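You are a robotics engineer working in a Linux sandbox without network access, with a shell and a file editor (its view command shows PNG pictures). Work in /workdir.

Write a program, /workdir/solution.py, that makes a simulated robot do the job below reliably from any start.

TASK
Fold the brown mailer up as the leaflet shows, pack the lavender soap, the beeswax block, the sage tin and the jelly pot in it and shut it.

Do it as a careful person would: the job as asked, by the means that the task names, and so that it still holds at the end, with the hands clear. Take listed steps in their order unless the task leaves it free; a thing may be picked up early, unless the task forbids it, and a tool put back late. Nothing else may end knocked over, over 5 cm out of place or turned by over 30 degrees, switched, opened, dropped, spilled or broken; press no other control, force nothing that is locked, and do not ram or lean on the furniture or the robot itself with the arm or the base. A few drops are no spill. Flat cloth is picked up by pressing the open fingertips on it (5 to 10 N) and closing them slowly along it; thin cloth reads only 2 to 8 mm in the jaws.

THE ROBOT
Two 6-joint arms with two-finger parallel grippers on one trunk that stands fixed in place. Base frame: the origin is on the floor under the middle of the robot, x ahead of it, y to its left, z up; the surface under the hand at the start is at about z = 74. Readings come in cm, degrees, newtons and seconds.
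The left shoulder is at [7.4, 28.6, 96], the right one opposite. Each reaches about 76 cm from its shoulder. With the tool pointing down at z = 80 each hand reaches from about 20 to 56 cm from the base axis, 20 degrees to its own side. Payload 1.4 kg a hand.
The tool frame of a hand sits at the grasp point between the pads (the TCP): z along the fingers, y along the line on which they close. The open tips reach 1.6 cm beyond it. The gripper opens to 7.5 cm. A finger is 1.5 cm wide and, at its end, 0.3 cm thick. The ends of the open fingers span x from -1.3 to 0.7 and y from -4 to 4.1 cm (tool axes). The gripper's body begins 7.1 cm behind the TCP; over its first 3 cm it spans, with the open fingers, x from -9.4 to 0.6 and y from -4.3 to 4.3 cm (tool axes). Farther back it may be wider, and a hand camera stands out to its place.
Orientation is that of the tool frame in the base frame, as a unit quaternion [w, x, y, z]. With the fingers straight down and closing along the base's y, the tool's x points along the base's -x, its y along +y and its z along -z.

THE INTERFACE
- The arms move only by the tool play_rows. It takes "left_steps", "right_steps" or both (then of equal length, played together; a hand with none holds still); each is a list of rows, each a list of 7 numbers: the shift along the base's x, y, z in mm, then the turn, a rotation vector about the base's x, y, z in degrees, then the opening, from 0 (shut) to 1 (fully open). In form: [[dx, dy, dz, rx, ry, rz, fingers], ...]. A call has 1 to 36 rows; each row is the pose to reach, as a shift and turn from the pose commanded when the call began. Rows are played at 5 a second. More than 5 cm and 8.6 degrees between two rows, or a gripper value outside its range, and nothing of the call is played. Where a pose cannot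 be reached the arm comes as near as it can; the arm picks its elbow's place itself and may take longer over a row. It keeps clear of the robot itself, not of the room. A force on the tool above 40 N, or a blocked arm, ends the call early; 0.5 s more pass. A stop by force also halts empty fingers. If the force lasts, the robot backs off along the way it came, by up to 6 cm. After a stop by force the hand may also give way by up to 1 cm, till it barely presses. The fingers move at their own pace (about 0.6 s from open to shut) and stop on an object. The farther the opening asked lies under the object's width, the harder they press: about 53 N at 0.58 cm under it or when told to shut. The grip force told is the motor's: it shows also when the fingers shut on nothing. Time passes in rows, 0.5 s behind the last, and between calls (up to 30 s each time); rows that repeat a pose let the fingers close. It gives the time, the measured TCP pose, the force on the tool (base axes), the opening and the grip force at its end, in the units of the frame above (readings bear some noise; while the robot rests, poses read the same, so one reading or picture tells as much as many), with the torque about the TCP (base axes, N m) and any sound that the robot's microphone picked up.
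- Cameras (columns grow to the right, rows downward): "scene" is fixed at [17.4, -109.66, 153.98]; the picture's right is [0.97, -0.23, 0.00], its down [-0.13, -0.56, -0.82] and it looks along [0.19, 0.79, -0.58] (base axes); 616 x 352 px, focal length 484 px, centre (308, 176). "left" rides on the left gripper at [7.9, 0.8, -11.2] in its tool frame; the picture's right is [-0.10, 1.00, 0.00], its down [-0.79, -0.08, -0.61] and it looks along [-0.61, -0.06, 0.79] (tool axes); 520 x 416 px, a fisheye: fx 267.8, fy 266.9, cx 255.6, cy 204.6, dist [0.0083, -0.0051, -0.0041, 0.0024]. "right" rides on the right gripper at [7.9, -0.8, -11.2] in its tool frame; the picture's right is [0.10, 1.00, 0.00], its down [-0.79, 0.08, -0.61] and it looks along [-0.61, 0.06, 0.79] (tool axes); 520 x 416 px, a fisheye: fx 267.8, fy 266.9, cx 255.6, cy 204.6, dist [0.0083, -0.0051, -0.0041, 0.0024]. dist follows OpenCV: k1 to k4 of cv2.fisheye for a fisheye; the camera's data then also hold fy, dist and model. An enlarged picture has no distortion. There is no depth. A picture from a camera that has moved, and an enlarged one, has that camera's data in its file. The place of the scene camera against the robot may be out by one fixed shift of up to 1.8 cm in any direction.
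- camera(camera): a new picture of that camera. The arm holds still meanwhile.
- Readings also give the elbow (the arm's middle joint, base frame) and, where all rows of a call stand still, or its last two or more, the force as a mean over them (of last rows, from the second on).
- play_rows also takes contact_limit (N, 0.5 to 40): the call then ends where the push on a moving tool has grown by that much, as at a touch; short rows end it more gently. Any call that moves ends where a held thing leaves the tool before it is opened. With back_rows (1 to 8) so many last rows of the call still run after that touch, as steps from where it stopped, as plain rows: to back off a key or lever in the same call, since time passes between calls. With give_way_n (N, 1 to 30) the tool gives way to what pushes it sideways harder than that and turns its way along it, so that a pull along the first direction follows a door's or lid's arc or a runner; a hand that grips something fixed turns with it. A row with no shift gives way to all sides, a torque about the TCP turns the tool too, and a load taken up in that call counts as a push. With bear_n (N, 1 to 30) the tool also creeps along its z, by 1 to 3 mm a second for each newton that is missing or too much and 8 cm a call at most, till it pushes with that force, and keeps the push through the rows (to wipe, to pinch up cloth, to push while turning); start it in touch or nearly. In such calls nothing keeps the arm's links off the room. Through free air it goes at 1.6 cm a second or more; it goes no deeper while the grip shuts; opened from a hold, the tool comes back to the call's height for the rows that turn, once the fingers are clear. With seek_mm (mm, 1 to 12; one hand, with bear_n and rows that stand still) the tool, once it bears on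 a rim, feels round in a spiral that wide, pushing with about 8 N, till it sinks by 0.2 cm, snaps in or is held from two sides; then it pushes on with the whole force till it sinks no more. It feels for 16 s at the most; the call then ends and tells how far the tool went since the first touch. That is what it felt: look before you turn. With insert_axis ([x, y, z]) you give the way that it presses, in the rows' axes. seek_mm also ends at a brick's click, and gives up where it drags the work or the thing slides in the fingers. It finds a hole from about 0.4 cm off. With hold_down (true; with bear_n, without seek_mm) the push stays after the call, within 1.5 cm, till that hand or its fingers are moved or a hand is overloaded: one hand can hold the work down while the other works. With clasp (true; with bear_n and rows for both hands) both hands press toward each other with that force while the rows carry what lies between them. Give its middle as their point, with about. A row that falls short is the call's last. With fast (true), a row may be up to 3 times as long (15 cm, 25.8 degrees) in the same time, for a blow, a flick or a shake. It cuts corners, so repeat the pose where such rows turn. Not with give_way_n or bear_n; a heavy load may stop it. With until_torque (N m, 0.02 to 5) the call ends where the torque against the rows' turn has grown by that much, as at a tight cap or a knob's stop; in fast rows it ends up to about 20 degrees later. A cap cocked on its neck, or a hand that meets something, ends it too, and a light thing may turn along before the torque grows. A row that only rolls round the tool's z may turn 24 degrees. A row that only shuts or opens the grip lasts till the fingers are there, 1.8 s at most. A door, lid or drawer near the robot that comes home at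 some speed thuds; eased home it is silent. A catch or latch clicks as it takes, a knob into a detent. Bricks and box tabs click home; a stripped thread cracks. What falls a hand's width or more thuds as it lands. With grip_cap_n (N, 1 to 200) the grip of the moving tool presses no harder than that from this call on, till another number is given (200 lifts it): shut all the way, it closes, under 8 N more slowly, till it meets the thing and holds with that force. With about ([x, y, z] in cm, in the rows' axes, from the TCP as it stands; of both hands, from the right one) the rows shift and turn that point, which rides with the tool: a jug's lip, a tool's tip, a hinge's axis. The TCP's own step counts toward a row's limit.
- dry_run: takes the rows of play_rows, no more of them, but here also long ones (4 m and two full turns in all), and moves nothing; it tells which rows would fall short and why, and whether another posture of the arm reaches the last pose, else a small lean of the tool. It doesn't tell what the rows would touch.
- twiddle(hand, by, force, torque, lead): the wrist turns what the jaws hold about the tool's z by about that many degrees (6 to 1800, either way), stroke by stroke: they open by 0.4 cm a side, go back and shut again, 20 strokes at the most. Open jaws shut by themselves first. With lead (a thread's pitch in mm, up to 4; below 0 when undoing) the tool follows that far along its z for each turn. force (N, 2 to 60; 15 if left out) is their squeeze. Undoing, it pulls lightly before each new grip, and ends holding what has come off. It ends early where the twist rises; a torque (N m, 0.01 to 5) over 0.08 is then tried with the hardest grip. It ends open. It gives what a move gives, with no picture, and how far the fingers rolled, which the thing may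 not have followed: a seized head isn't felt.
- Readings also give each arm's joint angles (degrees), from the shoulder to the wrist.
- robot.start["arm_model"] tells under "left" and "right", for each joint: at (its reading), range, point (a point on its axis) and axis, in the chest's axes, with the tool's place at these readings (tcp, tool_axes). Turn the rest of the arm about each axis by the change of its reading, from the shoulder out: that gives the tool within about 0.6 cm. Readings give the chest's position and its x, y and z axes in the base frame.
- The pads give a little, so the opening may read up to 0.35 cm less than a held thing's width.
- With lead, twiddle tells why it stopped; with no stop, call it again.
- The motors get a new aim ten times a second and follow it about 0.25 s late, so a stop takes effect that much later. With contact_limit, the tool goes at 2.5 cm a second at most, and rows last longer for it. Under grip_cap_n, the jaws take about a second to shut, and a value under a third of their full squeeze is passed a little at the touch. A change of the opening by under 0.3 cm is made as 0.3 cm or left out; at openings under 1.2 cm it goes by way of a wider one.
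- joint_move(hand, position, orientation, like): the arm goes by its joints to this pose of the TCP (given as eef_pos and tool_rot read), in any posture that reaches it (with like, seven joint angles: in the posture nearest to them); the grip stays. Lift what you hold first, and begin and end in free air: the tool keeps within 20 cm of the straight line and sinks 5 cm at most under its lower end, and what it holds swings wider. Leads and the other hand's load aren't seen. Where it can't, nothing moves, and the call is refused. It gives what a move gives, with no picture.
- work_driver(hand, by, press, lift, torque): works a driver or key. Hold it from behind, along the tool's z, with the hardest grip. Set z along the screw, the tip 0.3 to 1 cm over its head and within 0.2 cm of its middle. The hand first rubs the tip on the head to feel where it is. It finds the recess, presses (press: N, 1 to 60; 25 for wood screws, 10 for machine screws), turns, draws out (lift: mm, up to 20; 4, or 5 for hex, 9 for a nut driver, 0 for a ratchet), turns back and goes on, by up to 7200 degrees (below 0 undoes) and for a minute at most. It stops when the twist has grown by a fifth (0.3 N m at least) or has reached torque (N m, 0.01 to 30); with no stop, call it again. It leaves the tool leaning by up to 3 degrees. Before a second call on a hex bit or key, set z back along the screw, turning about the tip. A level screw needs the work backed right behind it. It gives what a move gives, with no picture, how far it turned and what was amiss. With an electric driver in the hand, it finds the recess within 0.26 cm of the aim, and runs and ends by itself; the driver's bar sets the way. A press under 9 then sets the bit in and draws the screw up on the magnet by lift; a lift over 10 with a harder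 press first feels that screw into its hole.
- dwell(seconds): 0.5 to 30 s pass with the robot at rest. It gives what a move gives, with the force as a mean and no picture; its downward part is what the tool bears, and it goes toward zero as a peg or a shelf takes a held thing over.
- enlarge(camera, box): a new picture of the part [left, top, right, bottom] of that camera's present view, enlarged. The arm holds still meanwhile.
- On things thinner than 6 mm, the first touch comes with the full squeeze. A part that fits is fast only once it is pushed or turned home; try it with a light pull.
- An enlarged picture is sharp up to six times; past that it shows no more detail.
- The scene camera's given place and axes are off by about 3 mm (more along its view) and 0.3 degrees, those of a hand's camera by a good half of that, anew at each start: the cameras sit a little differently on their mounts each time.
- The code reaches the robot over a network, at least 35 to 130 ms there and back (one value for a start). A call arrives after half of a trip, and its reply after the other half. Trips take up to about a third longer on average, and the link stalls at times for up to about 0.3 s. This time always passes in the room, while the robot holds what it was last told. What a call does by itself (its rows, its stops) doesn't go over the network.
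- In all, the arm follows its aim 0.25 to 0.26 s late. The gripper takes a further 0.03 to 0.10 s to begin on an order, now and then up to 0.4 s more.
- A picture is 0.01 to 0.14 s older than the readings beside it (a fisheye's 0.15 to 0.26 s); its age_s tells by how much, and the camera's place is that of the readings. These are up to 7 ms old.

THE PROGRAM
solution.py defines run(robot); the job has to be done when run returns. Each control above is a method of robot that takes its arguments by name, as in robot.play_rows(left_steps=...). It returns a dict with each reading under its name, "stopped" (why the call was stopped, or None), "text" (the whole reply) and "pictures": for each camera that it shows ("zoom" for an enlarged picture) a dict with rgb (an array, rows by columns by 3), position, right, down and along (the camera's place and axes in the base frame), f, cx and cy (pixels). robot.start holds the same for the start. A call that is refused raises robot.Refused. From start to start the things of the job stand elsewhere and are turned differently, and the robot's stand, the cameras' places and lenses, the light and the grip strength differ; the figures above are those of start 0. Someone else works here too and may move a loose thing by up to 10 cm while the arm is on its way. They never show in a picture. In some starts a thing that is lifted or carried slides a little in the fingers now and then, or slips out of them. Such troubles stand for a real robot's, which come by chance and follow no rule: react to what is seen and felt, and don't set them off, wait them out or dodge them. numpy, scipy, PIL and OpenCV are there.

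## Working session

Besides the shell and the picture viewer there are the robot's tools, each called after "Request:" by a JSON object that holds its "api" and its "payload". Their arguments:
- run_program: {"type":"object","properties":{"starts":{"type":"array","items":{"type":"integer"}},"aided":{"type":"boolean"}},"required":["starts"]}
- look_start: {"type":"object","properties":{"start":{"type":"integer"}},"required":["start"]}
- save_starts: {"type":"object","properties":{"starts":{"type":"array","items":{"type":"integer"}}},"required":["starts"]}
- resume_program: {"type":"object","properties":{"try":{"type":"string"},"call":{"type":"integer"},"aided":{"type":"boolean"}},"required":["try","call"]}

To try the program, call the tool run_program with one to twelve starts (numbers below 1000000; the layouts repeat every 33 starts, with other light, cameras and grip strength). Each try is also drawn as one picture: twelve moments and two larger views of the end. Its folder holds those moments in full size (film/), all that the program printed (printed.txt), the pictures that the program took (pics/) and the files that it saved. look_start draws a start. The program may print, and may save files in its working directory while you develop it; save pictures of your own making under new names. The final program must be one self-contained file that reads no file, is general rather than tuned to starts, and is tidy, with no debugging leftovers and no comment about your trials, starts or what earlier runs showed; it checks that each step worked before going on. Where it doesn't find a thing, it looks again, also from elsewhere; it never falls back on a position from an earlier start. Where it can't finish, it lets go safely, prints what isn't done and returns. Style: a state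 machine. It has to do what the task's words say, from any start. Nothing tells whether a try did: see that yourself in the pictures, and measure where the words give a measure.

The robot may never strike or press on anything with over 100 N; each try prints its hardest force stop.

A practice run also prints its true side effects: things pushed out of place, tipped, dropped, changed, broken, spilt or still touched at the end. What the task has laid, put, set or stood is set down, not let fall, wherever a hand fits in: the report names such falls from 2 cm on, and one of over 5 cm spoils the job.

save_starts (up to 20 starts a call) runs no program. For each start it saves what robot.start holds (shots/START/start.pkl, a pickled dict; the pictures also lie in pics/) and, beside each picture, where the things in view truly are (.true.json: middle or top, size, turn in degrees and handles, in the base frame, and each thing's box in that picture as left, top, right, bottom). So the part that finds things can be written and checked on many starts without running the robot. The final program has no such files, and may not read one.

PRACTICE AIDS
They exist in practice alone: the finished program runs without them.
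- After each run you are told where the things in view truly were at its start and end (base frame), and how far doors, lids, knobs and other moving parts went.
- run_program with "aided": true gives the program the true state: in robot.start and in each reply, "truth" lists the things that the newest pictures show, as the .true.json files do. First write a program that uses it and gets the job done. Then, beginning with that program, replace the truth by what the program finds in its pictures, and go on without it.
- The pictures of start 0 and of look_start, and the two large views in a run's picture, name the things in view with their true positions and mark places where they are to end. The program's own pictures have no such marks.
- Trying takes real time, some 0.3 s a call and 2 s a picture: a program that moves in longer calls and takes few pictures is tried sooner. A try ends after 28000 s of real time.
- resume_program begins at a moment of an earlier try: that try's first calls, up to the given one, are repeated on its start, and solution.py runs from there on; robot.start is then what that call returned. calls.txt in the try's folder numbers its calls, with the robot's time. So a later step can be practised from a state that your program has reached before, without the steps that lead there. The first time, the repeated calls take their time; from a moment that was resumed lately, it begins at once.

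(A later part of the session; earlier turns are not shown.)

```bash
cd /workdir/dev && cat src/i_skills.py
```

```text
# ---------------------------------------------------------------- skills of the hands

SUFFIX = {'left': 'L', 'right': 'R'}
MOMENT = dict(front=31, back=31, lid=28, tuck=26, frontear=9, backear=9, wing=17, outer=20)
UPRIGHT = ATTITUDES[ATTITUDES[:, 2, 2] < -0.7]
FLOOR_HALF = np.array([6.15, 9.83])
FLOOR_SPOTS = [(u, v, CARD) for u in (-2.5, 0, 2.5) for v in (-6, -3, 0, 3, 6)]
STRADDLES = [(v, tilt, back) for v in (0, 1.5) for tilt in (0, -10) for back in (1, -1)]


def rim_spots(side):
    return [(u, 9.55 * SIGN[side], 6.6) for u in (-3, -1, 1, 3)]


def spot_on(angles, panel, spot, sense=1):
    """A point on a panel's outer face, and the direction of the push that folds it; with sense -1 the inner face."""
    T = panel_poses(angles)[panel]
    return apply(T, [*spot, CARD * (sense < 0)]), sense * T[:3, 2]


def lever(angles, crease, point, towards):
    origin, axis = crease_of(angles, crease)
    return np.cross(point - origin, towards) @ axis


def tipping(spots, force, way):
    """For each spot that is held down with this force: a cost that grows as a push comes near to tipping or turning the mailer."""
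    point, push = apply(way.T, TIP * Z), way.push
    load = force + 1.0 - push[2]
    centre = (force * spots[:, :2] - push[2] * point[:2] + push[:2] * (point[2] - 0.6 * spots[:, 2:])) / load
    turning = np.abs(np.cross(point - spots, push * (1, 1, 0))[:, 2]) / (5 * load)
    margin = (FLOOR_HALF - np.abs(centre)) / np.clip(FLOOR_HALF - np.abs(spots[:, :2]), 0.1, 3.5)
    return penalty(margin.min(axis=1)) * (point[2] > 2) + turning ** 2


def crease_of(angles, name):
    T = panel_poses(angles)[name]
    return apply(T, PANELS[name][1]), T[:3, :3] @ PANELS[name][2]


def pinching(spot, directions):
    """Poses (flat blank's frame) that pinch the card at a spot, the fingers pointing in these directions."""
    return np.array([hand(np.r_[spot, CARD / 2] + TIP * heading(a), heading(a), heading(a + b)) for a in directions for b in (90, -90)])


def stages(first, last, step):
    return np.linspace(first, last, 2 + int(abs(last - first) / step))


class Hands(Lookout):
    """What the hands can do to the mailer and the goods. Poses are in the mailer's frame."""

    def __init__(self, robot):
        super().__init__(robot)
        self.holder = None
        self.most = dict.fromkeys(NAMES, 0.0)

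    def approach(self, course):
        self.bring(course.side, course.ways[0])
        self.settle([course.side])
        self.belief.nudged(0.15, 0.5)
        self.watch(course.side)

    # holding the mailer down

    def free_first(self):
        return sorted(SIDES, key=lambda side: side == self.holder)

    def plan_hold(self, course, spots, force):
        """How the other hand can press on one of these spots, clear of a course; no stations if it does so already."""
        side = OTHER[course.side]
        moving = np.vstack([self.mailer(station.folds)[::2] for station in course.stations[::2] + course.stations[-1:]])
        surroundings = dict(others=self.swept(course), cloud=moving)

        def unsteady(places):
            places = np.array(places)
            on_floor = (np.abs(places[:, :2]) < FLOOR_HALF).all(axis=1)
            return on_floor * np.max([tipping(places, force, way) for way in course.ways], axis=0)

        if self.holder == side and cdist([self.tip(side)], spots).min() < 2.2:
            cost = self.awkwardness(side, Station([self.meant(side)], push=-force * Z, dislike=unsteady([self.tip(side)])), **surroundings)[0]
            if cost < 1.2:
                return Course(side, [], [], cost)
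        poses = np.vstack([touching(np.array(spot), -Z, UPRIGHT) for spot in spots])
        dislike = 3 * (1 + poses[:, 2, 2]) + np.repeat(unsteady(spots), len(UPRIGHT))
        stations = [Station(poses, push=-force * Z, dislike=dislike), Station(shifted(poses, 3 * Z))]
        return self.plan_rigid(side, stations, **surroundings)

    def hold(self, course, force):
        if not course.stations:
            return
        side, (down, above) = course.side, course.ways
        self.let_go()
        self.bring(side, above)
        self.watch(side)
        height = apply(down.T, TIP * Z)[2] - np.abs(down.T[2, :2]) @ (0.6, 0.3)
        self.go({side: shifted(down.T, 0.7 * Z)}, speed=1.0)
        self.settle([side], 0.15, 2)
        self.go({side: [shifted(down.T, -0.4 * Z), Way(shifted(down.T, -0.2 * Z), None, -4 * Z)]}, speed=0.7)
        self.felt(side, self.belief.box[2, 3] + height)
        self.go({side: Way(self.here(side), None, -force * Z)})
        self.holder = side
        self.check_hold()

    def check_hold(self):
        side = self.holder
        if side and self.meant(side)[2, 3] - self.here(side)[2, 3] > 1.5:
            self.let_go()
            raise Trouble(f'the {side} hand slid off the mailer')

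    def let_go(self):
        if self.holder:
            side, self.holder = self.holder, None
            self.go({side: [self.here(side), shifted(self.here(side), 3 * Z)]}, speed=1.2)

    def prepare(self, options, force=18):
        """Of several (planner of a course, spots to hold), takes one that both hands can do, and gets them there."""
        plans = []
        for planner, spots in options:
            course = planner()
            if course.cost < AWKWARD:
                hold = self.plan_hold(course, spots, force)
                plans.append((max(course.cost, hold.cost), course, hold))
                if plans[-1][0] < 1.0:
                    break
        cost, course, hold = min(plans, key=lambda plan: plan[0], default=(np.inf, None, None))
        if cost >= AWKWARD:
            raise Trouble('the hands find no room')
        self.hold(hold, force)
        self.approach(course)
        return course

    def shove(self, side, path, speed=1.0):
        """One hand pushes along its ways while the holder leans against the level part of the push."""
        paths = {side: path}
        if self.holder:
            T, down = self.meant(self.holder), self.arms[self.holder].push[2]
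            paths[self.holder] = [Way(T, None, (*(-0.6 * way.push[:2]), down)) for way in path]
        if not self.go(paths, speed=speed):
            raise Trouble(f'the {side} hand was stopped')
        self.check_hold()

    # folding

    def rest_of(self, most):
        """The angle to which a crease springs back after it was held at this one."""
        return self.keep * max(most - 14, 0)

    def spring(self, crease, angle, sense=1):
        """The moment (N cm) with which a crease resists at this angle."""
        full = MOMENT[crease.rstrip('LR')]
        if sense < 0:
            return full * np.clip((self.belief.angles[crease] - 10 - angle) / 40, 0, 1)
        most = max(angle, self.most[crease])
        rest = self.rest_of(most)
        return full * np.clip((angle - rest) / max(most - rest, 13), 0, 1)

    def loaded(self, touch, folds):
        """Fold angles and force as a touch (panel, spot, sense) holds the first of these folds; the other creases give."""
        angles, crease = {**self.belief.angles, **folds}, next(iter(folds))
        point, towards = spot_on(angles, *touch)
        force = self.spring(crease, angles[crease], touch[2]) / abs(lever(angles, crease, point, towards))
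        locked = min(angles['innerL'], angles['innerR']) > 75
        for name in np.array(NAMES)[ANCESTORS[NAMES.index(touch[0])]]:
            if name not in folds:
                stiffness = 13 if locked and name == 'back' else MOMENT[name.rstrip('LR')] / 11
                angles[name] += np.clip(force * lever(angles, name, point, towards) / stiffness, -11, 11)
        return angles, force

    def finger_station(self, touch, folds, off=0.0, attitudes=ATTITUDES):
        """A fingertip on a spot, or off cm before it."""
        angles, force = ({**self.belief.angles, **folds}, 0) if off else self.loaded(touch, folds)
        point, towards = spot_on(angles, *touch)
        facing = attitudes[:, :, 2] @ towards
        dislike = (0.15 + 0.04 * force) * np.sqrt(np.maximum(1 - facing ** 2, 0)) + 6 * np.maximum(0.15 - facing, 0)
        return Station(touching(point - off * towards, towards, attitudes), 0, force * towards, angles, dislike=dislike)

    def plan_push(self, side, touch, marks, off=1.2, **surroundings):
        """A fingertip's course through these folds."""
        before = self.finger_station(touch, marks[0], off)
        stations = [Station(drawn_back(before.poses, 4.0), folds=marks[0]), before] + [self.finger_station(touch, folds) for folds in marks]
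        course = self.plan_supple(side, stations, **surroundings)
        course.touch, course.marks = touch, marks
        return course

    def push_way(self, course, k, folds=None, off=0.0):
        """The way at mark k of a push (k need not be whole), by what is known now."""
        i = min(int(k), len(course.marks) - 2)
        attitude = blend(course.ways[i + 2].T, course.ways[i + 3].T, k - i)[None, :3, :3]
        return self.finger_station(course.touch, folds or course.marks[k], off, attitude).way(0)

    def reached(self, course, folds):
        """The angle to which the fingertip, as it reads, has pushed the first of these folds."""
        angles, crease = self.loaded(course.touch, folds)[0], next(iter(folds))
        point, towards = spot_on(angles, *course.touch)
        origin, axis = crease_of(angles, crease)
        contact = self.tip(course.side) + np.abs(towards @ self.here(course.side)[:3, :2]) @ (0.6, 0.3) * towards
        return folds[crease] + angle_about(axis, point - origin, contact - origin)

    def bend(self, crease, touches, to, dwell=0, off=1.2):
        """Pushes a crease round to an angle with a fingertip. touches: (hand, panel, spot on it, spots to hold)."""
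        first = self.belief.angles[crease]
        angles, sense = stages(first, to, 24), np.sign(to - first)
        course = self.prepare([(partial(self.plan_push, side, (panel, spot, sense), [{crease: a} for a in angles], off), holds)
                               for side, panel, spot, holds in touches])
        side = course.side

        def way(angle, off=0.0):
            return self.push_way(course, np.interp(sense * angle, sense * angles, range(len(angles))), {crease: angle}, off)

        self.go({side: way(first, off)}, speed=1.2)
        self.shove(side, [way(a) for a in stages(first, to, 12)])
        aim = to
        for _ in range(3):
            got = self.reached(course, {crease: to})
            if sense * (to - got) < 3:
                break
            aim += np.clip(1.2 * (to - got), -12, 12)
            self.shove(side, [way(aim)])
        if dwell:
            self.robot.dwell(seconds=dwell)
        if sense > 0:
            self.most[crease] = max(self.most[crease], got - 2 - (0 if dwell else 0.12 * got))
            rest = min(self.rest_of(self.most[crease]), got)
        else:
            rest = got + 0.45 * max(first - 16 - got, 0)
            self.most[crease] = min(self.most[crease], 14 + (rest + 16) / self.keep)
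        self.shove(side, [way(a) for a in stages(to, rest - 3 * sense, 12)[1:]] + [way(rest - 3 * sense, off)], speed=1.2)
        self.withdraw([side], 4.5)
        self.belief.expect(crease, rest, 7)
        self.belief.nudged(0.3, 1)
        self.watch(side)

    def plan_twist(self, side, panel, spot, directions, steps, **surroundings):
        """A pinch on a panel that can stay as it is through these changes of the folds."""
        grips, angles = pinching(spot, directions), self.belief.angles
        first, last = panel_poses(angles)[panel] @ grips, panel_poses({**angles, **steps[-1]})[panel] @ grips
        stations = ([Station(drawn_back(first, 4.5), 3.0), Station(first, 3.0, spare=(panel,))]
                    + [Station(panel_poses({**angles, **folds})[panel] @ grips, CARD, folds=folds, spare=(panel,)) for folds in steps]
                    + [Station(drawn_back(last, 4.0), 2.0, folds=steps[-1], spare=(panel,))])
        course = self.plan_rigid(side, stations, **surroundings)
        course.panel, course.pinch = panel, grips[course.picks[0]]
        return course

    def twist(self, course, steps, push=(0, 0, 0)):
        self.go({course.side: [Way(panel_poses({**self.belief.angles, **folds})[course.panel] @ course.pinch, None, push)
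                               for folds in steps]}, speed=1.2)

    def seize(self, course):
        self.twist(course, [{}])
        self.settle([course.side], 0.2)
        self.grip([course.side], 0)

    def release(self, course):
        self.grip([course.side], 2.0)
        self.withdraw([course.side], 5.0)

    def plan_roll(self, side):
        """The inner finger leads the flap over the ears; the outer one then comes down outside, and the two squeeze."""
        s, (outer, top, inner) = SIGN[side], (name + SUFFIX[side] for name in ('outer', 'top', 'inner'))
        first, stations = self.belief.angles[outer], []
        for raised, rolled, lean, width, force, reach in (
                (first - 14, 4, 35, 0, 0, 8), (first - 8, 4, 35, 0, 0, 4.3), (60, 8, 32, 0, 1.5, 4.3), (88, 18, 28, 0, 3, 4.3),
                (90, 35, 22, 0, 4, 4.3), (90, 55, 15, 0, 4.5, 4.3), (90, 72, 8, 3, 5, 4.3), (90, 88, 0, 6.8, 5, 4.3),
                (90, 105, 0, 6.2, 4, 4.3), (90, 120, 0, 5, 4, 4.3), (90, 135, 0, 4.1, 4, 4.3), (90, 150, 0, 3.1, 4, 4.3),
                (90, 165, 0, 2.1, 2, 4.3), (90, 180, 0, 0.9, 0, 4.3)):
            folds = {outer: raised, top: min(0.75 * rolled, 90), inner: rolled - min(0.75 * rolled, 90)}
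            T = panel_poses(folds)[inner]
            push = force * (T[:3, 2] - s * T[:3, 1] * np.interp(raised + rolled, (150, 200), (0.4, 0)))
            poses = [pad(apply(T, (u, s * (16.81 + reach), -0.15)), slanting(ahead, -lean * s), -X, s * Y, width)
                     for u in (-1.5, -0.5, 0.5) for ahead in (16, 22, 28, 34, 40)]
            stations.append(Station(poses, width, push, folds, (outer, top, inner, 'frontear' + SUFFIX[side], 'backear' + SUFFIX[side])))
        return self.plan_rigid(side, stations)

    def roll(self, side):
        """Rolls a side wall over the ears, squeezes it and drags its tabs down; tells whether they clicked."""
        course = self.prepare([(lambda: self.plan_roll(side), FLOOR_SPOTS)])
        self.shove(side, course.ways[1:], speed=0.8)
        self.grip([side], 0)
        clicked = 'click' in self.reply['text']
        for push in (0, 12, 18, 24):
            if not clicked:
                self.go({side: Way(course.ways[-1].T, 0, -push * Z)}, speed=0.8, hold=5, grip_cap_n=9)
                clicked = 'click' in self.reply['text']
        self.go({side: course.ways[-1].T})
        self.grip([side], 3.0)
        self.go({side: shifted(self.meant(side), 7.5 * Z)}, speed=1.5, grip_cap_n=200)
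        for name in ('outer', 'top', 'inner'):
            self.belief.expect(name + SUFFIX[side], 90, 2.5)
        return clicked

    def press_home(self, side):
        """Presses on the top of a rolled wall; tells whether its tabs clicked."""
        poses = touching(np.array([0.7, 9.35 * SIGN[side], 6.7]), -Z, UPRIGHT)
        course = self.plan_rigid(side, [Station(shifted(poses, 2 * Z), dislike=3 * (1 + poses[:, 2, 2])), Station(poses, push=-19 * Z)],
                                 others=self.balls(OTHER[side]))
        above, down = course.ways
        self.approach(course)
        self.go({side: [down.T, down]}, speed=0.7, hold=2)
        clicked = 'click' in self.reply['text']
        self.go({side: [down.T, above]})
        return clicked

    # shutting

    def turn_wing(self, side, to=120):
        """Pinches a wing of the lid and turns it in."""
        s, wing = SIGN[side], 'wing' + SUFFIX[side]
        first = self.belief.angles[wing]
        steps = [{wing: a} for a in stages(first, to, 30)[1:]] + [{wing: 0.6 * to}]
        course = self.prepare([(partial(self.plan_twist, side, wing, (20.3, 12.4 * s), s * np.arange(220, 280, 10), steps),
                                rim_spots(OTHER[side]))])
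        self.seize(course)
        self.twist(course, [{wing: a} for a in stages(first, to, 12)])
        self.robot.dwell(seconds=5)
        self.twist(course, [{wing: a} for a in stages(to, 0.6 * to, 12)])
        self.release(course)
        self.most[wing] = to - 15
        self.belief.expect(wing, self.rest_of(to - 15), 9)
        self.belief.nudged(0.3, 1)
        self.watch(side)

    def crease_wing(self, side):
        wing = 'wing' + SUFFIX[side]
        self.bend(wing, [(hand, wing, (18.6, 12.8 * SIGN[side]), FLOOR_SPOTS) for hand in (side, OTHER[side])], 152, dwell=15)

    def plan_tuck(self, side, to):
        lid = 80 - self.belief.angles['back']
        steps = [{'lid': lid, 'tuck': a} for a in (to / 3, to * 2 / 3, to)] + [{'tuck': 0.55 * to}]
        course = self.plan_twist(side, 'tuck', (27.6, 5.0 * SIGN[side]), SIGN[side] * np.arange(180, 260, 10), steps)
        course.lid, course.to = lid, to
        return course

    def crease_tuck(self):
        """Pinches the tuck flap and turns it towards the tray."""
        course = self.prepare([(partial(self.plan_tuck, side, to), rim_spots(OTHER[side])) for to in (90, 80) for side in self.free_first()])
        first, lid, to = self.belief.angles, course.lid, course.to
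        self.seize(course)
        self.twist(course, [{'lid': first['lid'] + min(2 * s, 1) * (lid - first['lid']), 'tuck': first['tuck'] + s * (to - first['tuck'])}
                            for s in np.linspace(0, 1, 8)])
        self.robot.dwell(seconds=15)
        self.twist(course, [{'lid': lid, 'tuck': 0.8 * to}, {'tuck': 0.55 * to}])
        self.release(course)
        self.most['tuck'] = to - 2
        self.belief.expect('tuck', self.rest_of(to - 2), 6)
        self.belief.expect('lid', first['lid'], 3)

    def straddling(self, side, lid, tuck, lean=None, slack=0.0, off=0.0):
        """Open fingers across the ridge between lid and tuck flap: one on the flap, the other slack cm above the lid."""
        folds = {'lid': lid, 'tuck': tuck}
        angles = {**self.belief.angles, **folds}
        (low, inwards), (high, downwards) = spot_on(angles, 'tuck', (27.9, 0)), spot_on(angles, 'lid', (21.0, 0))
        levers = np.array([[lever(angles, crease, low, axis) for axis in (X, Z)] for crease in folds])
        push = np.linalg.solve(levers, [self.spring(crease, angle) for crease, angle in folds.items()]) @ (X, Z)
        if not slack:
            push = leaning(0, 28) * min(self.spring('lid', lid) / lever(angles, 'lid', (low + high) / 2, leaning(0, 28)), 8)
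        lean = angles['back'] + lid + tuck / 2 - 180 if lean is None else lean
        width = min(((low - high) @ downwards + slack) / (turn(Y, -lean)[:, 0] @ -downwards), OPEN)
        poses = [pad(low + off * Z + v * SIGN[side] * Y, turn(Y, -lean) @ turn(X, tilt * SIGN[side]) @ -Z, back * Y, X, width)
                 for v, tilt, back in STRADDLES]
        return Station(poses, width, push * (not off), folds, ('lid', 'tuck'))

    def lid_pressing(self, side, lid, lean, width, force):
        folds = {'lid': lid, 'tuck': 180 - lid}
        high = spot_on({**self.belief.angles, **folds}, 'lid', (21.0, 0))[0]
        poses = [pad(high + v * SIGN[side] * Y, turn(Y, -lean) @ turn(X, tilt * SIGN[side]) @ -Z, back * Y, -X, width) for v, tilt, back in STRADDLES]
        return Station(poses, width, -force * Z, folds, ('lid', 'tuck'))

    def plan_shut(self, side):
        lid, tuck = self.belief.angles['lid'], self.belief.angles['tuck']
        lean = np.interp(lid, (0, 35), (20, 4))
        before = [self.straddling(side, lid, tuck, lean, 1.5, off) for off in (4.0, 1.0)]
        folding = [self.straddling(side, lid + s ** 0.7 * (34 - lid), tuck + s * (118 - tuck), lean + s * (3 - lean), min(1.5, 5.5 - 5 * s))
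                   for s in np.linspace(0, 1, 7)]
        lowering = [self.straddling(side, a, 118) for a in (35, 43, 51, 58, 64, 70)]
        pressing = [self.lid_pressing(side, *mark) for mark in ((72, 24, 4.2, 4), (75, 8, 5.5, 5), (83, 0, 6, 6), (92, 0, 6, 9))]
        return self.plan_rigid(side, before + folding + lowering + pressing + [self.lid_pressing(side, 72, 0, 6, 0)])

    def shut(self):
        self.let_go()
        course = min((self.plan_shut(side) for side in SIDES), key=lambda course: course.cost)
        self.approach(course)
        side, path = course.side, [station.way(course.picks[0]) for station in self.plan_shut(course.side).stations]
        self.go({side: path[1]}, speed=1.2)
        for way in path[2:-1]:
            self.shove(side, [way], speed=0.6)
        self.robot.dwell(seconds=25)
        self.shove(side, [Way(path[-2].T), path[-1]], speed=0.6)

    # the goods

    def plan_setting(self, side, thing, lean, places, width, heights):
        """How a hand is to stand at a thing that lies at one of these places, and above it."""
        settings, dislike = thing.settings()
        poses = (np.array(places)[:, None] @ settings @ thing.held(lean)).reshape(-1, 4, 4)
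        return self.plan_rigid(side, [Station(poses, width, dislike=np.tile(dislike, len(places)))]
                               + [Station(shifted(poses, z * Z), width) for z in heights])

    def plan_take(self, side, thing, lean):
        return self.plan_setting(side, thing, lean, [inverse(self.belief.box) @ thing.pose], min(thing.size[1] + 2.6, OPEN), (4,))

    def plan_put(self, side, thing, lean, places):
        return self.plan_setting(side, thing, lean, places, thing.size[1] + 0.7, (3.5, 7.2))

    def plan_carry(self, thing, places):
        """The hand and the lean of its fingers with which a thing gets to one of these places best, and the cost."""
        best = np.inf, None, None
        for side in sorted(SIDES, key=lambda side: -SIGN[side] * thing.pose[1, 3]):
            for lean in (25, 35, 15, 45, 0):
                take = self.plan_take(side, thing, lean).cost
                if take < min(best[0], AWKWARD):
                    put = self.plan_put(side, thing, lean, places).cost
                    best = min(best, (max(take, put) + 0.3 * min(take, put), side, lean), key=lambda plan: plan[0])
                if best[0] < 0.7:
                    return best
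        return best

    def take_up(self, side, thing, lean):
        down, above = self.plan_take(side, thing, lean).ways
        self.bring(side, above)
        self.settle([side])
        self.go({side: down}, speed=1.2)
        self.settle([side], 0.2)
        self.grip([side], 0, grip_cap_n=25)
        self.go({side: shifted(down.T, 3 * Z)}, speed=1.2)

    def set_down(self, side, thing, lean, places):
        down, _, above = self.plan_put(side, thing, lean, places).ways
        self.bring(side, Way(above.T), load=thing.load(lean))
        self.settle([side])
        self.watch(side)
        self.go({side: shifted(down.T, 1.0 * Z)}, speed=1.2)
        self.settle([side])
        self.go({side: shifted(down.T, -0.15 * Z)}, speed=0.5)
        self.grip([side], down.grip)
        thing.pose = self.tool(side) @ inverse(thing.held(lean))
        self.go({side: above}, speed=1.2, grip_cap_n=200)
```

```bash
cd /workdir/dev && cat x_base.py x_t.py x_h.py build.py off.py ed.py last.sh pics.sh
```

```text
import json, pickle
class Log:
    """dev wrapper: records every call"""
    def __init__(s, robot):
        s.r = robot; s.start = robot.start; s.Refused = robot.Refused; s.log = []; s.last = robot.start
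        s.f = open('log.pkl', 'wb'); s.n = 0; s.add('start', {}, robot.start)
    def add(s, name, kw, r):
        pickle.dump(dict(n=s.n, name=name, kw=kw, r={k: v for k, v in r.items() if k != 'pictures'}), s.f); s.f.flush()
    def __getattr__(s, name):
        def call(**kw):
            r = getattr(s.r, name)(**kw); s.n += 1; s.add(name, kw, r); s.last = r
            return r
        return call

np.set_printoptions(precision=1, suppress=True, linewidth=200)
TN = {'front wall': 'front', 'back wall': 'back', 'lid': 'lid', 'tuck flap': 'tuck'}
for _s, _n in (('L', 'left'), ('R', 'right')):
    TN.update({_n + ' outer wall': 'outer' + _s, _n + ' wall top': 'top' + _s, _n + ' inner wall': 'inner' + _s, _n + ' front ear': 'frontear' + _s, _n + ' back ear': 'backear' + _s, _n + ' lid wing': 'wing' + _s})
def truth_of(r):
    T = {t['name']: t for t in r.get('truth', [])}
    return T.get('brown mailer'), {TN[n[13:]]: t['now'] for n, t in T.items() if n[13:] in TN}
def tell(b, tag, *sides):
    m, a = truth_of(b.robot.last)
    s = ' '.join('%s %s>%s F%s w%.1f' % (h[0], apply(inverse(b.belief.box) @ b.tool(h), [0, 0, TIP]), apply(inverse(b.belief.box) @ b.aimed(h), [0, 0, TIP]), np.round(b.arms[h].force), b.arms[h].width) for h in sides)
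    snd = [l for l in b.robot.last['text'].split('\n') if 'sound' in l or 'heard' in l]
    say('#%d' % b.robot.n, tag, s, '|', m and '%s %d %d' % (m['centre'], m['yaw'] + 90, m['tilt']), {k: round(v, 1) if abs(v) < 10 else round(v) for k, v in a.items() if abs(v) > 2}, b.robot.last['stopped'] or '', *snd)
def zoom(b, point=None, size=45):
    c = b.scene
    p = (b.belief.box[:3, 3] + [0, 0, 4] if point is None else apply(b.belief.box, point)) - c['position']; z = p @ c['along']
    u = c['cx'] + c['f'] * (p @ c['right']) / z; v = c['cy'] + c['f'] * (p @ c['down']) / z; w = max(52, c['f'] * size / z / 2)
    return b.robot.enlarge(camera='scene', box=[int(max(0, u - w)), int(max(0, v - w * .57)), int(min(616, u + w)), int(min(352, v + w * .57))])
def dev_start(robot):
    b = Body(Log(robot)); b.scene = {k: v for k, v in robot.start['pictures']['scene'].items() if k != 'rgb'}; m, _ = truth_of(robot.start)
    b.belief.box = flat_pose(m['centre'][0], m['centre'][1], m['yaw'] + 90)
    for i, s in ((36, .5), (37, .5), (41, .01)): b.belief.reset(i, s)
    return b
def dump_obj(o):
    if isinstance(o, Thing): return ('THING', o.name, {k: v for k, v in o.__dict__.items() if k not in ('tint', 'edges', 'tinted', 'shell')})
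    if isinstance(o, (Belief, Chain, Arm)): return ('OBJ', type(o).__name__, {k: dump_obj(v) for k, v in o.__dict__.items()})
    if isinstance(o, dict): return {k: dump_obj(v) for k, v in o.items()}
    if isinstance(o, list): return [dump_obj(v) for v in o]
    return o
def load_obj(o):
    if isinstance(o, tuple) and len(o) == 3 and isinstance(o[0], str) and o[0] == 'THING':
        r = [t for t in make_things() if t.name == o[1]][0]; r.__dict__.update(o[2]); return r
    if isinstance(o, tuple) and len(o) == 3 and isinstance(o[0], str) and o[0] == 'OBJ':
        r = object.__new__(globals()[o[1]]); r.__dict__.update({k: load_obj(v) for k, v in o[2].items()}); return r
    if isinstance(o, dict): return {k: load_obj(v) for k, v in o.items()}
    if isinstance(o, list): return [load_obj(v) for v in o]
    return o
def save_state(b, tag):
    d = {k: dump_obj(v) for k, v in b.__dict__.items() if k not in ('robot', 'reply', 'shots')}
    pickle.dump((d, b.robot.n, {k: v for k, v in b.robot.last.items() if k != 'pictures'}), open('state_%s.pkl' % tag, 'wb'))
    say('STATE', tag, 'at call', b.robot.n)
def resume(robot, cls=None):
    import base64, zlib
    d, n, last = pickle.loads(zlib.decompress(base64.b64decode(STATE)))
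    b = object.__new__(cls or Body); b.__dict__.update({k: load_obj(v) for k, v in d.items()}); b.robot = Log(robot); b.robot.n = n; b.robot.last = last; b.reply = last; b.shots = {}
    for a in b.arms.values(): a.adrift = getattr(a, 'adrift', True)
    return b
def say(*a):
    with open('say.txt', 'a') as f: print(*a, file=f)

def dev_look(self, side):
    shot = self.shoot(side); prior = self.belief
    self.belief, share = observe(prior, shot)
    m, a = truth_of(self.robot.last); B = self.belief
    pickle.dump((dump_obj(prior), {k: v for k, v in shot.items() if k != 'view'}, {k: v for k, v in self.robot.last['pictures'][side].items()}, m, a), open('look_%d.pkl' % self.robot.n, 'wb'))
    say('   #%d look %s %s' % (self.robot.n, side[0], share and round(share, 2)), B.box[:2, 3], '%.1f' % yaw_of(B.box), ' '.join('%s %.0f~%.0f(%s)' % (k, v, B.doubts[k], '%.0f' % a[k] if k in a else '?') for k, v in B.angles.items() if prior.doubts[k] > 2.6))
    return share
Body.look = dev_look

_shoot = Body.shoot
def dev_shoot(self, side):
    import inspect
    shot = _shoot(self, side); pic = dict(self.robot.last['pictures'][side]); pic['rgb'] = cv2.imencode('.png', pic['rgb'])[1]
    pickle.dump(dict(belief=dump_obj(self.belief), shot={k: v for k, v in shot.items() if k != 'view'}, pic=pic, truth=self.robot.last.get('truth', []), things=dump_obj(getattr(self, 'things', [])),
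                     by=[f.function for f in inspect.stack(0)[1:8]], tag=getattr(self, 'tag', '')), open('shot_%d.pkl' % self.robot.n, 'wb'))
    return shot
Body.shoot = dev_shoot
import inspect, time
def describe(T):
    z = T[:3, 2]; return '(%d %d c%d)' % (np.degrees(np.arctan2(z[0], -z[2])), np.degrees(np.arctan2(z[1], -z[2])), yaw_of(T))
SEEN = {}
def changes(b):
    m, a = truth_of(b.robot.last); out = []
    if m:
        p = (*m['centre'][:2], m['yaw'] + 90, m['tilt'])
        if np.abs(np.subtract(p, SEEN.get('box', (0,) * 4)) * (1, 1, .2, .2)).max() > .25: SEEN['box'] = p; out.append('BOX %.1f %.1f %d t%d' % p)
    for k, v in a.items():
        if abs(v - SEEN.get(k, 0)) > 1.9: SEEN[k] = v; out.append('%s %d' % (k, round(v)))
    for t in b.robot.last.get('truth', []):
        if not t['name'].startswith('brown') and 'centre' in t:
            p = (*t['centre'], t.get('tilt', 0))
            if np.abs(np.subtract(p, SEEN.get(t['name'], (0,) * 4)) * (1, 1, 1, .1)).max() > .3:
                SEEN[t['name']] = p; out.append('%s %s t%d' % (t['name'].split()[1].upper(), apply(inverse(b.belief.box), t['centre']), p[3]))
    snd = [l[:90] for l in b.robot.last['text'].split('\n') if re.search('sound|heard|reach|would|click', l)]
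    return ' '.join(out + snd + ([str(b.robot.last['stopped'])[:90]] if b.robot.last['stopped'] else []))
def caller():
    return '<'.join('%s' % f.function for f in inspect.stack(0)[2:7] if f.function not in ('go', 'shove', 'move', 'w', 'bring', 'prepare', 'approach', '<lambda>', 'watch'))[:22]
def traced(cls, name, after):
    f = getattr(cls, name)
    def w(self, *a, **k):
        t = time.process_time(); r = f(self, *a, **k); after(self, r, time.process_time() - t, *a); return r
    setattr(cls, name, w)
def _move(b, r, t, paths):
    Bi = inverse(b.belief.box); s = ''
    for h in paths:
        if h == getattr(b, 'holder', None) and len(paths) > 1: continue
        p = apply(Bi @ b.tool(h), TIP * Z); s += ' %s%s lag%s F%s w%.1f' % (h[0], p, apply(Bi @ b.aimed(h), TIP * Z) - p, np.round(b.arms[h].force).astype(int), b.arms[h].width)
    say('#%d' % b.robot.n, caller() + re.sub(r' +', ' ', s).replace('[ ', '[').replace(' ]', ']'), '|', changes(b))
def _follow(b, r, t, side, *a):
    c = changes(b)
    if c or not r: say('#%d' % b.robot.n, 'TRAVEL', side, r, c)
def _plan(b, c, t, side, *a):
  if 'plan_setting' not in caller(): say('   plan', caller(), side[0], '%.1f' % c.cost, '%.0fs' % t, describe(c.ways[0].T), describe(c.ways[-1].T), apply(c.ways[0].T, TIP * Z))
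def _route(b, r, t, side, *a):
    if r is None or t > 8: say('   route', side, r is not None, '%.0fs' % t)
traced(Body, 'move', _move); traced(Body, 'follow', _follow); traced(Planner, 'plan_rigid', _plan); traced(Planner, 'plan_supple', _plan); traced(Planner, 'route', _route)
def sync(b, spread=1.5):
    m, a = truth_of(b.robot.last)
    for k, v in a.items(): b.belief.expect(k, v, spread if abs(v) > 1 else .2)
def truth_box(b):
    m, a = truth_of(b.robot.last)
    if m:
        b.belief.box = flat_pose(m['centre'][0], m['centre'][1], m['yaw'] + 90)
        for i, s in ((36, .15), (37, .15), (41, .008)): b.belief.reset(i, s)
    sync(b)
def truth_things(b):
    for t in b.robot.last.get('truth', []):
        for g in b.things:
            if g.name == t['name']: g.pose = flat_pose(*t['centre'][:2], t['yaw'], t['centre'][2] - g.size[2] / 2)
def pad(tip, along, back, push, width):
    "the trailing finger's inner pad ends at tip"
    T = hand(tip, along, back)
    return T @ pose(p=[0, np.sign(T[:3, 1] @ push) * width / 2, 0])
def dirn(u, v):
    "finger direction leaning by u degrees toward +u and v toward +v"
    return unit([np.tan(np.radians(u)), np.tan(np.radians(v)), -1])
def go(b, paths, **kw):
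    return b.move({h: [w.carried(b.belief.box) for w in ways(p)] for h, p in paths.items()}, **kw)
def sync(b, spread=3):
    m, a = truth_of(b.robot.last)
    for k, v in a.items(): b.belief.expect(k, v, spread if abs(v) > 1 else .2)
def up(T, z): return pose(p=z * Z) @ T
def here(b, side): return inverse(b.belief.box) @ b.tool(side)
def press(b, side, T, force=18, height=CARD):
    go(b, {side: Way(up(T, -.3), None, -4 * Z)}, speed=.7); m = b.felt(side, TABLE + height)
    go(b, {side: Way(here(b, side), None, -force * Z)}); say('press miss %.2f' % m)
def let_go(b, side, z=3):
    T = here(b, side); go(b, {side: [T, up(T, z)]}, speed=1.2)
def tip_of(b, side): return apply(here(b, side), TIP * Z)
def flick(b, w, name, e, hd, back, F=4., fw=10, top=45):
    "friction lift"
    p = heading(hd); e = np.array([*e, .05])
    L = lambda tip: pad(tip, unit(-Z + np.tan(np.radians(fw)) * p), heading(back), p, 3)
    trav(b, w, Way(L(e - .9 * p + 1.5 * Z), 3)); b.settle([w]); b.belief.nudged(.2, .7); b.look(w)
    go(b, {w: [L(e - .9 * p - .5 * Z)]}, speed=.5); go(b, {w: Way(L(e - .9 * p), 3, -6 * Z)}, leading=0); m = b.felt(w, TABLE)
    for f in (4, 2.5, 1, -.5, -2):
        go(b, {w: Way(L(e), 3, F * p - f * Z)}, speed=.5, leading=0); d = (here(b, w)[:3, 3] - L(e)[:3, 3]) @ p; tell(b, 'slide %.1f d=%.2f' % (f, d), w)
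        if d > 0: break
    def arc(psi, f):
        T = panel_poses({name: psi})[name]
        return Way(L(apply(T, e)), 3, f * T[:3, :3] @ p + 4 * Z)
    go(b, {w: [arc(8, F), arc(25, F), arc(top, F)]}, speed=.8, ramp=4, leading=0); tell(b, 'lifted', w)
    T = here(b, w); go(b, {w: [T, pose(p=-4 * p) @ T]}, speed=1.2); tell(b, 'off', w)
def units(phi): return min(phi, 14) + .37 * max(phi - 14, 0)
def wall_way(e, phi, r, v, along, back, k=.03, off=.4):
    "e=+1 back wall, -1 front wall"
    a = np.radians(phi); out = np.array([e * np.cos(a), 0, np.sin(a)]); n = np.array([-e * np.sin(a), 0, np.cos(a)])
    return Way(hand(np.array([6.15 * e, v, .14]) + r * out - off * n, along, back), 0, k * 19 * units(phi) / r * n)
def spatula(s, e, lean=62, yaw=22, width=4):
    a = np.cos(np.radians(yaw)) * leaning(-90 * s, lean) + np.sin(np.radians(yaw)) * e * X
    return lambda tip: pad(tip, a, -e * X, Z, width)
def wall_pt(e, phi, r, v, off=.14):
    a = np.radians(phi); out = np.array([e * np.cos(a), 0, np.sin(a)]); n = np.array([-e * np.sin(a), 0, np.cos(a)])
    return np.array([6.15 * e, v, .14]) + r * out - off * n, 19 * (units(phi) + 3) / r * n
def insist(b, w, T, f, extra, k, tag='', rounds=3, speed=.7, grip=None):
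    "go to T pushing with k*f + extra; raise k until the tip is there along f"
    n = unit(f)
    for i in range(rounds):
        go(b, {w: Way(T, grip, k * f + extra)}, speed=speed)
        lag = apply(T, TIP * Z) - tip_of(b, w); d = lag @ n
        if abs(d) < .35 or (d < 0 and i): break
        k = np.clip(k + 2.2 * d / np.linalg.norm(f), 0, 22 / np.linalg.norm(f))
        if d < 0: break
    tell(b, '%s k=%.3f F=%.1f lag=%.1f n=%d' % (tag, k, k * np.linalg.norm(f), d, i), w)
    return k
def hold_at(b, o, u, v, s, force=28, look=False, du=10, dv=25, grip=0, cam=-120):
    H = hand([u, v, CARD + .25], dirn(du, dv * s), heading(cam * s))
    go(b, {o: Way(up(H, 3), grip)}); b.settle([o], .3)
    if look: b.look(o)
    press(b, o, H, force); tell(b, 'hold', o)
def truth_box(b):
    m, a = truth_of(b.robot.last)
    b.belief.box = flat_pose(m['centre'][0], m['centre'][1], m['yaw'] + 90)
    for i, s in ((36, .15), (37, .15), (41, .008)): b.belief.reset(i, s)
    sync(b, 1.5)
def rest_of(most): return .63 * max(most - 14, 0)
def strain(phi, most): return phi - rest_of(max(phi, most))
def wall_at(e, phi, r, v, off):
    a = np.radians(phi); out = np.array([e * np.cos(a), 0, np.sin(a)]); n = np.array([-e * np.sin(a), 0, np.cos(a)])
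    return np.array([6.15 * e, v, .14]) + r * out - off * n, n
def shove(b, w, o, wws, share=.6, speed=.8):
    "worker along ways; the holder leans against the level part of the push"
    H = inverse(b.belief.box) @ b.aimed(o); fz = b.arms[o].push[2]
    go(b, {w: wws, o: [Way(H, None, [-share * x.push[0], -share * x.push[1], fz]) for x in wws]}, speed=speed)
def on_panel(b, name, p, angles=None):
    T = panel_poses(angles or b.belief.angles)[name]; return apply(T, [*p, CARD / 2]), T[:3, :3]
def pinch(b, w, width=0): go(b, {w: Way(inverse(b.belief.box) @ b.aimed(w), width)}, hold=3)
def trav(b, side, way):
    import time; t = time.time(); ok = b.travel(side, ways(way)[0].carried(b.belief.box), np.zeros((0, 3)))
    if not ok or time.time() - t > 8: say('travel', side, ok, '%.1fs' % (time.time() - t), b.reply['text'][:200] if not ok else '')
def hold_at(b, o, u, v, s, force=28, look=False, du=10, dv=25, grip=0, cam=-120):
    H = hand([u, v, CARD + .25], dirn(du, dv * s), heading(cam * s))
    trav(b, o, Way(up(H, 3), grip)); b.settle([o], .3)
    if look: b.look(o)
    press(b, o, H, force); tell(b, 'hold', o)
def overfold(b, w, o, s, most, to):
    hold_at(b, o, -1, -14.5 * s, s, 28, du=5, dv=32, cam=-170)
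    F = lambda tip: hand(tip, dirn(0, -58 * s), -X)
    def at(phi, r=11, v=10.5, off=.6):
        p, n = wall_at(1, phi, r, v * s, off); return Way(F(p), 0, 35 * max(0, strain(phi, most)) / strain(max(phi, most), most) / r * n)
    a = rest_of(most) - 14
    trav(b, w, at(a, v=17)); b.settle([w]); b.look(w); go(b, {w: at(a)})
    shove(b, w, o, [at(p) for p in np.linspace(a, to, 8)[1:]]); tell(b, 'pushed', w, o); zoom(b)
    most = to; a = rest_of(most) - 14
    shove(b, w, o, [at(p) for p in np.linspace(to, a, 5)[1:]] + [at(a, v=17)]); let_go(b, o, 4); b.belief.expect('back', a + 10, 9); b.belief.nudged(.5, 2); b.look(w); b.look(o); tell(b, 'relaxed', w)
def ear_way(angles, name, psi, s, e, h=3.3, r=4.3, off=.4, most=0, M=10):
    T = panel_poses({**angles, name: psi})[name]; tip = apply(T, [e * (6.15 + h), s * (9.5 + r), -off])
    return Way(hand(tip, dirn(np.interp(psi, [0, 150], [8, 22]) * (e > 0), -np.interp(psi, [0, 90], [50, 42]) * s), [.36 if e > 0 else 0, s, 0]), 0, M / r * max(0, strain(psi, most)) / max(30, strain(max(psi, most), most)) * T[:3, 2])
def fold_ear(b, w, o, name, s, e, to=150):
    A = b.belief.angles; W = lambda p, **k: ear_way(A, name, p, s, e, **k)
    trav(b, w, W(-12, r=8.5)); b.settle([w]); b.look(w); A = b.belief.angles
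    go(b, {w: W(-12)}, speed=1); tell(b, 'behind', w)
    shove(b, w, o, [W(p) for p in np.linspace(0, to / 2, 5)], speed=1); tell(b, 'half', w)
    shove(b, w, o, [W(p) for p in np.linspace(to / 2, to, 5)[1:]], speed=1); tell(b, 'over', w); zoom(b)
    shove(b, w, o, [W(p, most=to) for p in np.linspace(to, rest_of(to) - 20, 5)[1:]], speed=1)
    go(b, {w: pose(p=[0, 5 * s, 3]) @ here(b, w)}); b.belief.expect(name, rest_of(to), 15); b.belief.nudged(.3, 1); b.look(w); tell(b, 'ear done', w)
def flap_way(side, al, be, lean, w, F, r=4.3, u=-1, off=.15):
    s = 1 if side == 'L' else -1; T = panel_poses({'outer' + side: al, 'top' + side: be / 2, 'inner' + side: be / 2})['inner' + side]
    n = T[:3, 2]; t = -s * T[:3, 1] * np.interp(al + be, [150, 200], [.4, 0])
    return Way(pad(apply(T, [u, s * (16.81 + r), -off]), dirn(3, -lean * s), -X, s * Y, w), w, F * (n + t))
def back_way(phi, s, most, r=8.5, v=7, off=.5, M=35):
    p, n = wall_at(1, phi, r, v * s, off)
    return Way(hand(p, dirn(np.interp(phi, [90, 150], [-18, 0]), -np.interp(phi, [100, 160], [56, 35]) * s), -X), 0, M * max(0, strain(phi, most)) / strain(max(phi, most), most) / r * n)
def wing_way(s, phi, most, r=11, v=10.5, off=.6, M=35):
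    p, n = wall_at(1, phi, r, v * s, off); return Way(hand(p, dirn(0, -58 * s), -X), 0, M * max(0, strain(phi, most)) / strain(max(phi, most), most) / r * n)
def crush_way(e, s, phi, F, r=5.3, v=3.5, off=.35, du=None):
    "closed finger of the hand on side s on the outer face of a wall"
    p, n = wall_at(e, phi, r, v * s, off); du = np.interp(phi, [95, 150], [-22, -5]) * e if du is None else du
    return Way(hand(p, dirn(du, -12 * s), heading(100 * s)), 0, F * unit(n - .5 * Z))
def crush_back(b, w, o, s, most, steps):
    hold_at(b, o, -1, -14.5 * s, s, 28, du=5, dv=32, cam=-170); a = b.belief.angles['back'] - 8
    trav(b, w, wing_way(s, a, most, v=17)); b.settle([w]); b.look(w); go(b, {w: wing_way(s, a, most)})
    shove(b, w, o, [wing_way(s, p, most) for p in np.linspace(a, 148, 8)[1:]]); tell(b, 'pushed', w, o)
    T = here(b, o); go(b, {o: [T, pose(p=[1, -4 * s, 3]) @ T]}, speed=1.2)
    b.belief.expect('back', 140, 5)
    C = lambda p, F: Way(crush_way(1, -s, p, 0).T, 0, -F * Z)
    trav(b, o, Way(up(C(140, 0).T, 2.5), 0)); b.settle([o], .3); tell(b, 'above', o)
    for p, F in steps:
        go(b, {o: C(p, F)}, speed=.7); tell(b, 'crush %d' % F, o)
    zoom(b)
    go(b, {o: [C(155, 8), C(140, 0), up(C(140, 0).T, 3)]}, speed=.8); tell(b, 'back', o, w)
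    hold_at(b, o, -1, -14.5 * s, s, 28, du=5, dv=32, cam=-170)
    shove(b, w, o, [wing_way(s, p, 170) for p in np.linspace(140, 70, 5)[1:]] + [wing_way(s, 70, 170, v=17)]); let_go(b, o, 4)
def wing_way(s, phi, most, r=11, v=10.5, off=.6, M=35):
    p, n = wall_at(1, phi, r, v * s, off); return Way(hand(p, dirn(np.interp(phi, [50, 100], [24, 0]), -58 * s), -X), 0, M * max(0, strain(phi, most)) / strain(max(phi, most), most) / r * n)
def fold_ear(b, w, o, name, s, e, to=146, h=1.7):
    A = b.belief.angles; W = lambda p, **k: ear_way(A, name, p, s, e, **{'h': h, **k})
    trav(b, w, W(-12, r=8.5, h=2.5)); b.settle([w]); b.look(w); A = b.belief.angles
    go(b, {w: W(-12)}, speed=1); tell(b, 'behind', w)
    shove(b, w, o, [W(p) for p in np.linspace(0, 35, 3)], speed=1); tell(b, 'third', w)
    shove(b, w, o, [W(p) for p in np.linspace(35, to / 2, 3)[1:]], speed=1); tell(b, 'half', w)
    shove(b, w, o, [W(p) for p in np.linspace(to / 2, to, 5)[1:]], speed=1); b.robot.dwell(seconds=20); tell(b, 'over', w)
    shove(b, w, o, [W(p, most=to) for p in np.linspace(to, 62, 5)[1:]], speed=1)
    go(b, {w: pose(p=[0, 5 * s, 4]) @ here(b, w)}); b.belief.expect(name, 85, 8); b.belief.nudged(.3, 1); b.look(w); tell(b, 'ear done', w)
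def ear_way(angles, name, psi, s, e, h=1.7, r=4.5, off=.4, most=0, M=10):
    T = panel_poses({**angles, name: psi})[name]; tip = apply(T, [e * (6.15 + h), s * (9.5 + r), -off - np.interp(psi, [0, 30], [.2, 0])])
    k = [0, 30, 60, 90, 120, 146]
    du, dv, roll = [np.interp(psi, k, v) for v in (((28, 28, 25, 8, -14, -20), (50, 50, 50, 52, 50, 46), (15, 15, 18, 22, 22, 15)) if e < 0 else ((-10, -12, 10, 20, 20, 20), (53, 53, 52, 50, 50, 50), (-30, -30, -30, -15, -15, -15)))]
    return Way(hand(tip, dirn(du, -dv * s), s * Y) @ pose(turn(Z, roll * s)), 0, M / r * max(0, strain(psi, most)) / max(30, strain(max(psi, most), most)) * T[:3, 2])
def ear_way(angles, name, psi, s, e, h=1.7, r=4.5, off=.4, most=0, M=10):
    T = panel_poses({**angles, name: psi})[name]; tip = apply(T, [e * (6.15 + h), s * (9.5 + r), -off - np.interp(psi, [0, 30], [.2, 0])])
    k = [0, 30, 60, 90, 120, 146]
    du, dv, roll = [np.interp(psi, k, v) for v in (((28, 28, 26, 12, 10, 10), (46, 46, 50, 50, 50, 50), (0, 0, 0, -5, -28, -30)) if e < 0 else ((-10, -8, 10, 20, 20, 22), (54, 53, 52, 50, 50, 48), (-30, -35, -25, -5, 0, 5)))]
    return Way(hand(tip, dirn(du, -dv * s), s * Y) @ pose(turn(Z, roll * s)), 0, M / r * max(0, strain(psi, most)) / max(30, strain(max(psi, most), most)) * T[:3, 2])
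def flap_way(side, al, be, lean, w, F, r=4.3, u=-.5, off=.15):
    s = 1 if side == 'L' else -1; T = panel_poses({'outer' + side: al, 'top' + side: be / 2, 'inner' + side: be / 2})['inner' + side]
    n = T[:3, 2]; t = -s * T[:3, 1] * np.interp(al + be, [150, 200], [.4, 0])
    return Way(pad(apply(T, [u, s * (16.81 + r), -off]), dirn(28, -lean * s), -X, s * Y, w), w, F * (n + t))
def front_way(phi, most=0, r=4.2, v=-6.5, F=None, off=.4, M=33):
    p, n = wall_at(-1, phi, r, v, off); lean = np.interp(phi, [60, 140], [45, 46])
    return Way(hand(p, leaning(15, lean), heading(-75)), 0, (M * max(0, strain(phi, most)) / max(strain(max(phi, most), most), 14) / r if F is None else F) * n)
def front_way(phi, most=0, r=4.2, v=3, F=None, off=.4, M=33, s=-1):
    p, n = wall_at(-1, phi, r, v, off)
    return Way(hand(p, leaning(-15 * s, 45), heading(75 * s)), 0, (M * max(0, strain(phi, most)) / max(strain(max(phi, most), most), 14) / r if F is None else F) * n)
def raise_flap(b, w, s, top=85):
    S = 'L' if s > 0 else 'R'
    p = -s * Y; e = np.array([-.5, 22.87 * s, .05]); L = lambda tip: pad(tip, unit(-Z + np.tan(np.radians(10)) * p), -X, p, 3)
    trav(b, w, Way(L(e - .9 * p + 1.5 * Z), 3)); b.settle([w]); b.belief.nudged(.2, .7); b.look(w)
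    go(b, {w: [L(e - .9 * p - .5 * Z)]}, speed=.5); go(b, {w: Way(L(e - .9 * p), 3, -6 * Z)}, leading=0); m = b.felt(w, TABLE); F = 4
    for f in (4, 2.5, 1, -.5, -2):
        go(b, {w: Way(L(e), 3, F * p - f * Z)}, speed=.5, leading=0); d = (here(b, w)[:3, 3] - L(e)[:3, 3]) @ p; tell(b, 'slide %.1f d=%.2f' % (f, d), w)
        if d > 0: break
    def arc(al, be, f, z, dz=0):
        T = panel_poses({'outer' + S: al, 'top' + S: be / 2, 'inner' + S: be / 2})['inner' + S]
        return Way(L(apply(T, e) - dz * Z), 3, f * p + z * Z)
    go(b, {w: [arc(3, 4, F, 4), arc(10, 12, F, 4), arc(25, 16, F, 3)]}, speed=.8, ramp=4, leading=0); tell(b, 'lifted', w)
    go(b, {w: [arc(40, 16, 3.5, 2, .2), arc(55, 16, 3, 1, .6), arc(70, 16, 2.5, 0, 1), arc(top, 16, 2.5, 0, 1.4)]}, speed=1.2); tell(b, 'up', w); zoom(b)
    go(b, {w: [arc(60, 10, 1, 0, 1.4), arc(35, 4, 0, 0, 1), up(arc(30, 4, 0, 0).T, 3)]}, speed=1.5); tell(b, 'off', w)
    b.belief.expect('outer' + S, 45, 10); b.belief.expect('top' + S, 2, 2.5); b.belief.expect('inner' + S, 2, 2.5)
def lid_way(s, phi, most, r=10, v=8, off=.7, M=35):
    p, n = wall_at(1, phi, r, v * s, off); return Way(hand(p, dirn(np.interp(phi, [60, 100], [10, 0]), -58 * s), -X), 0, M * max(0, strain(phi, most)) / strain(max(phi, most), most) / r * n)
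def nudge_walls(b, w, o, s):
    N = lambda p, **k: front_way(p, 150, v=5.5 * s, s=s, **k)
    trav(b, w, N(62, off=1.2)); b.settle([w]); go(b, {w: [N(75), N(90), N(96, F=2.5)]}, speed=.8); tell(b, 'front', w)
    go(b, {w: [N(80), N(62, off=1.2)]}); truth_box(b)
    trav(b, w, lid_way(s, 62, 150, v=17)); b.settle([w]); go(b, {w: lid_way(s, 62, 150)})
    go(b, {w: [lid_way(s, p, 150) for p in (75, 90, 100)]}, speed=1); tell(b, 'back', w)
    go(b, {w: [lid_way(s, p, 150) for p in (90, 75)] + [lid_way(s, 75, 150, v=18)]}); tell(b, 'back off', w); truth_box(b)
import sys,glob
def text(extra=()):
    return ''.join(open(f).read() for f in sorted(glob.glob('/workdir/dev/src/*.py')))+''.join('\n\n'+open(f).read() for f in extra)
if __name__=='__main__':
    import base64,zlib
    args=[a for a in sys.argv[1:] if ':' not in a]; t=text(['/workdir/dev/x_base.py']+['/workdir/dev/'+a for a in args] if args else [])
    for a in sys.argv[1:]:
        if ':' in a:
            k,tag=a.split(':'); f=glob.glob('/workdir/runs/%s*/state_%s.pkl'%(k,tag))[0]
            import pickle; print(f, 'call', pickle.load(open(f,'rb'))[1])
            t+='\nSTATE=%r\n'%base64.b64encode(zlib.compress(open(f,'rb').read()))
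    compile(t,'solution.py','exec')
    open('/workdir/solution.py','w').write(t)
from lib import *
import base64,zlib,time
for f in ('x_base.py','x_t.py'): exec(open(f).read())
np.set_printoptions(precision=1,suppress=True,linewidth=200)
def say(*a): print(*a)
def offline(k,tag,cls=None):
    d,n,last=pickle.load(open(rundir(k)+'/state_%s.pkl'%tag,'rb')); b=object.__new__(cls or Hands); b.__dict__.update({k: load_obj(v) for k, v in d.items()})
    if not hasattr(b,'cloud'): b.cloud=np.array([[200.,0,0]]); b.holder=None; b.most=dict.fromkeys(NAMES,0.); b.keep=.66
    return b
def explain(b,c,**kw):
    for st,i in zip(c.stations,c.picks):
        Q,room=b.belief.postures(c.side,b.belief.box@st.poses[i:i+1]); C,r=arm_balls(b.belief,c.side,Q,st.grip); need=room_needed(st.grip,len(r))
        f=np.minimum(cKDTree(b.mailer(st.folds,st.spare)).query(C[0])[0]-.14,C[0,:,2]-TABLE)-r; k=np.argmin(np.where(need>0,f/np.maximum(need,.01),99))
        print('    ',{a:round(x) for a,x in st.folds.items()},describe(st.poses[i]),'q',Q[0].round().astype(int),'room %d'%room[0],'free %.1f/%.1f at'%(f[k],need[k]),apply(inverse(b.belief.box),C[0,k]),'cost %.1f'%b.awkwardness(c.side,st,**kw)[i])
def table(b,c,labels,**kw):
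    C=np.array([b.awkwardness(c.side,st,**kw) for st in c.stations]).T
    R=np.array([b.belief.postures(c.side,b.belief.box@st.poses)[1] for st in c.stations]).T
    for l,row,r in zip(labels,C,R):
        if np.isfinite(row).sum()>=len(row)//2-1: print(l,' '.join('%5.1f'%x if np.isfinite(x) else ('  j%2d'%min(-q,99) if q<=3 else '  hit') for x,q in zip(row,r)))
class Fake:
    def __init__(s,i): s.start=load_start(i); s.n=0; s.last=s.start
def fresh(i,cls=None):
    b=(cls or Hands)(Fake(i)); T=start_truth(i); b.belief.box=true_box(T); b.things=make_things()
    for g in b.things:
        t=T.get(g.name)
        if t: g.pose=flat_pose(*t['centre'][:2],t['yaw'])
    return b
def sub(p,*pairs):
    p=p if '/' in p else '/workdir/dev/src/'+p
    s=open(p).read()
    for a,b in pairs:
        assert s.count(a)>=1,(p,a)
        s=s.replace(a,b)
    open(p,'w').write(s)
def between(p,a,b,new):
    "replace from the start of a up to (not including) b; b None = to the end"
    p=p if '/' in p else '/workdir/dev/src/'+p
    s=open(p).read(); assert s.count(a)==1,(p,a,s.count(a)); i=s.index(a); j=len(s) if b is None else s.index(b,i+1)
    open(p,'w').write(s[:i]+new+s[j:])
#!/bin/bash
# prints say.txt (and any traceback) of the newest run(s)
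n=$(ls /workdir/runs | sed 's/_.*//' | sort -n | tail -1)
for d in /workdir/runs/${n}_*; do echo "== $d"; cat $d/say.txt 2>/dev/null | tail -n ${1:-100}; tail -n 12 $d/printed.txt; done
#!/bin/bash
# montage of pictures of the newest run: pics.sh pattern cols scale [tail n]
n=$(ls /workdir/runs | sed 's/_.*//' | sort -n | tail -1)
cd /workdir/dev; python3 mont.py m.png ${2:-3} ${3:-1} $(ls /workdir/runs/${n}_*/pics/*${1}*.png | sort -V | tail -n ${4:-12})
```

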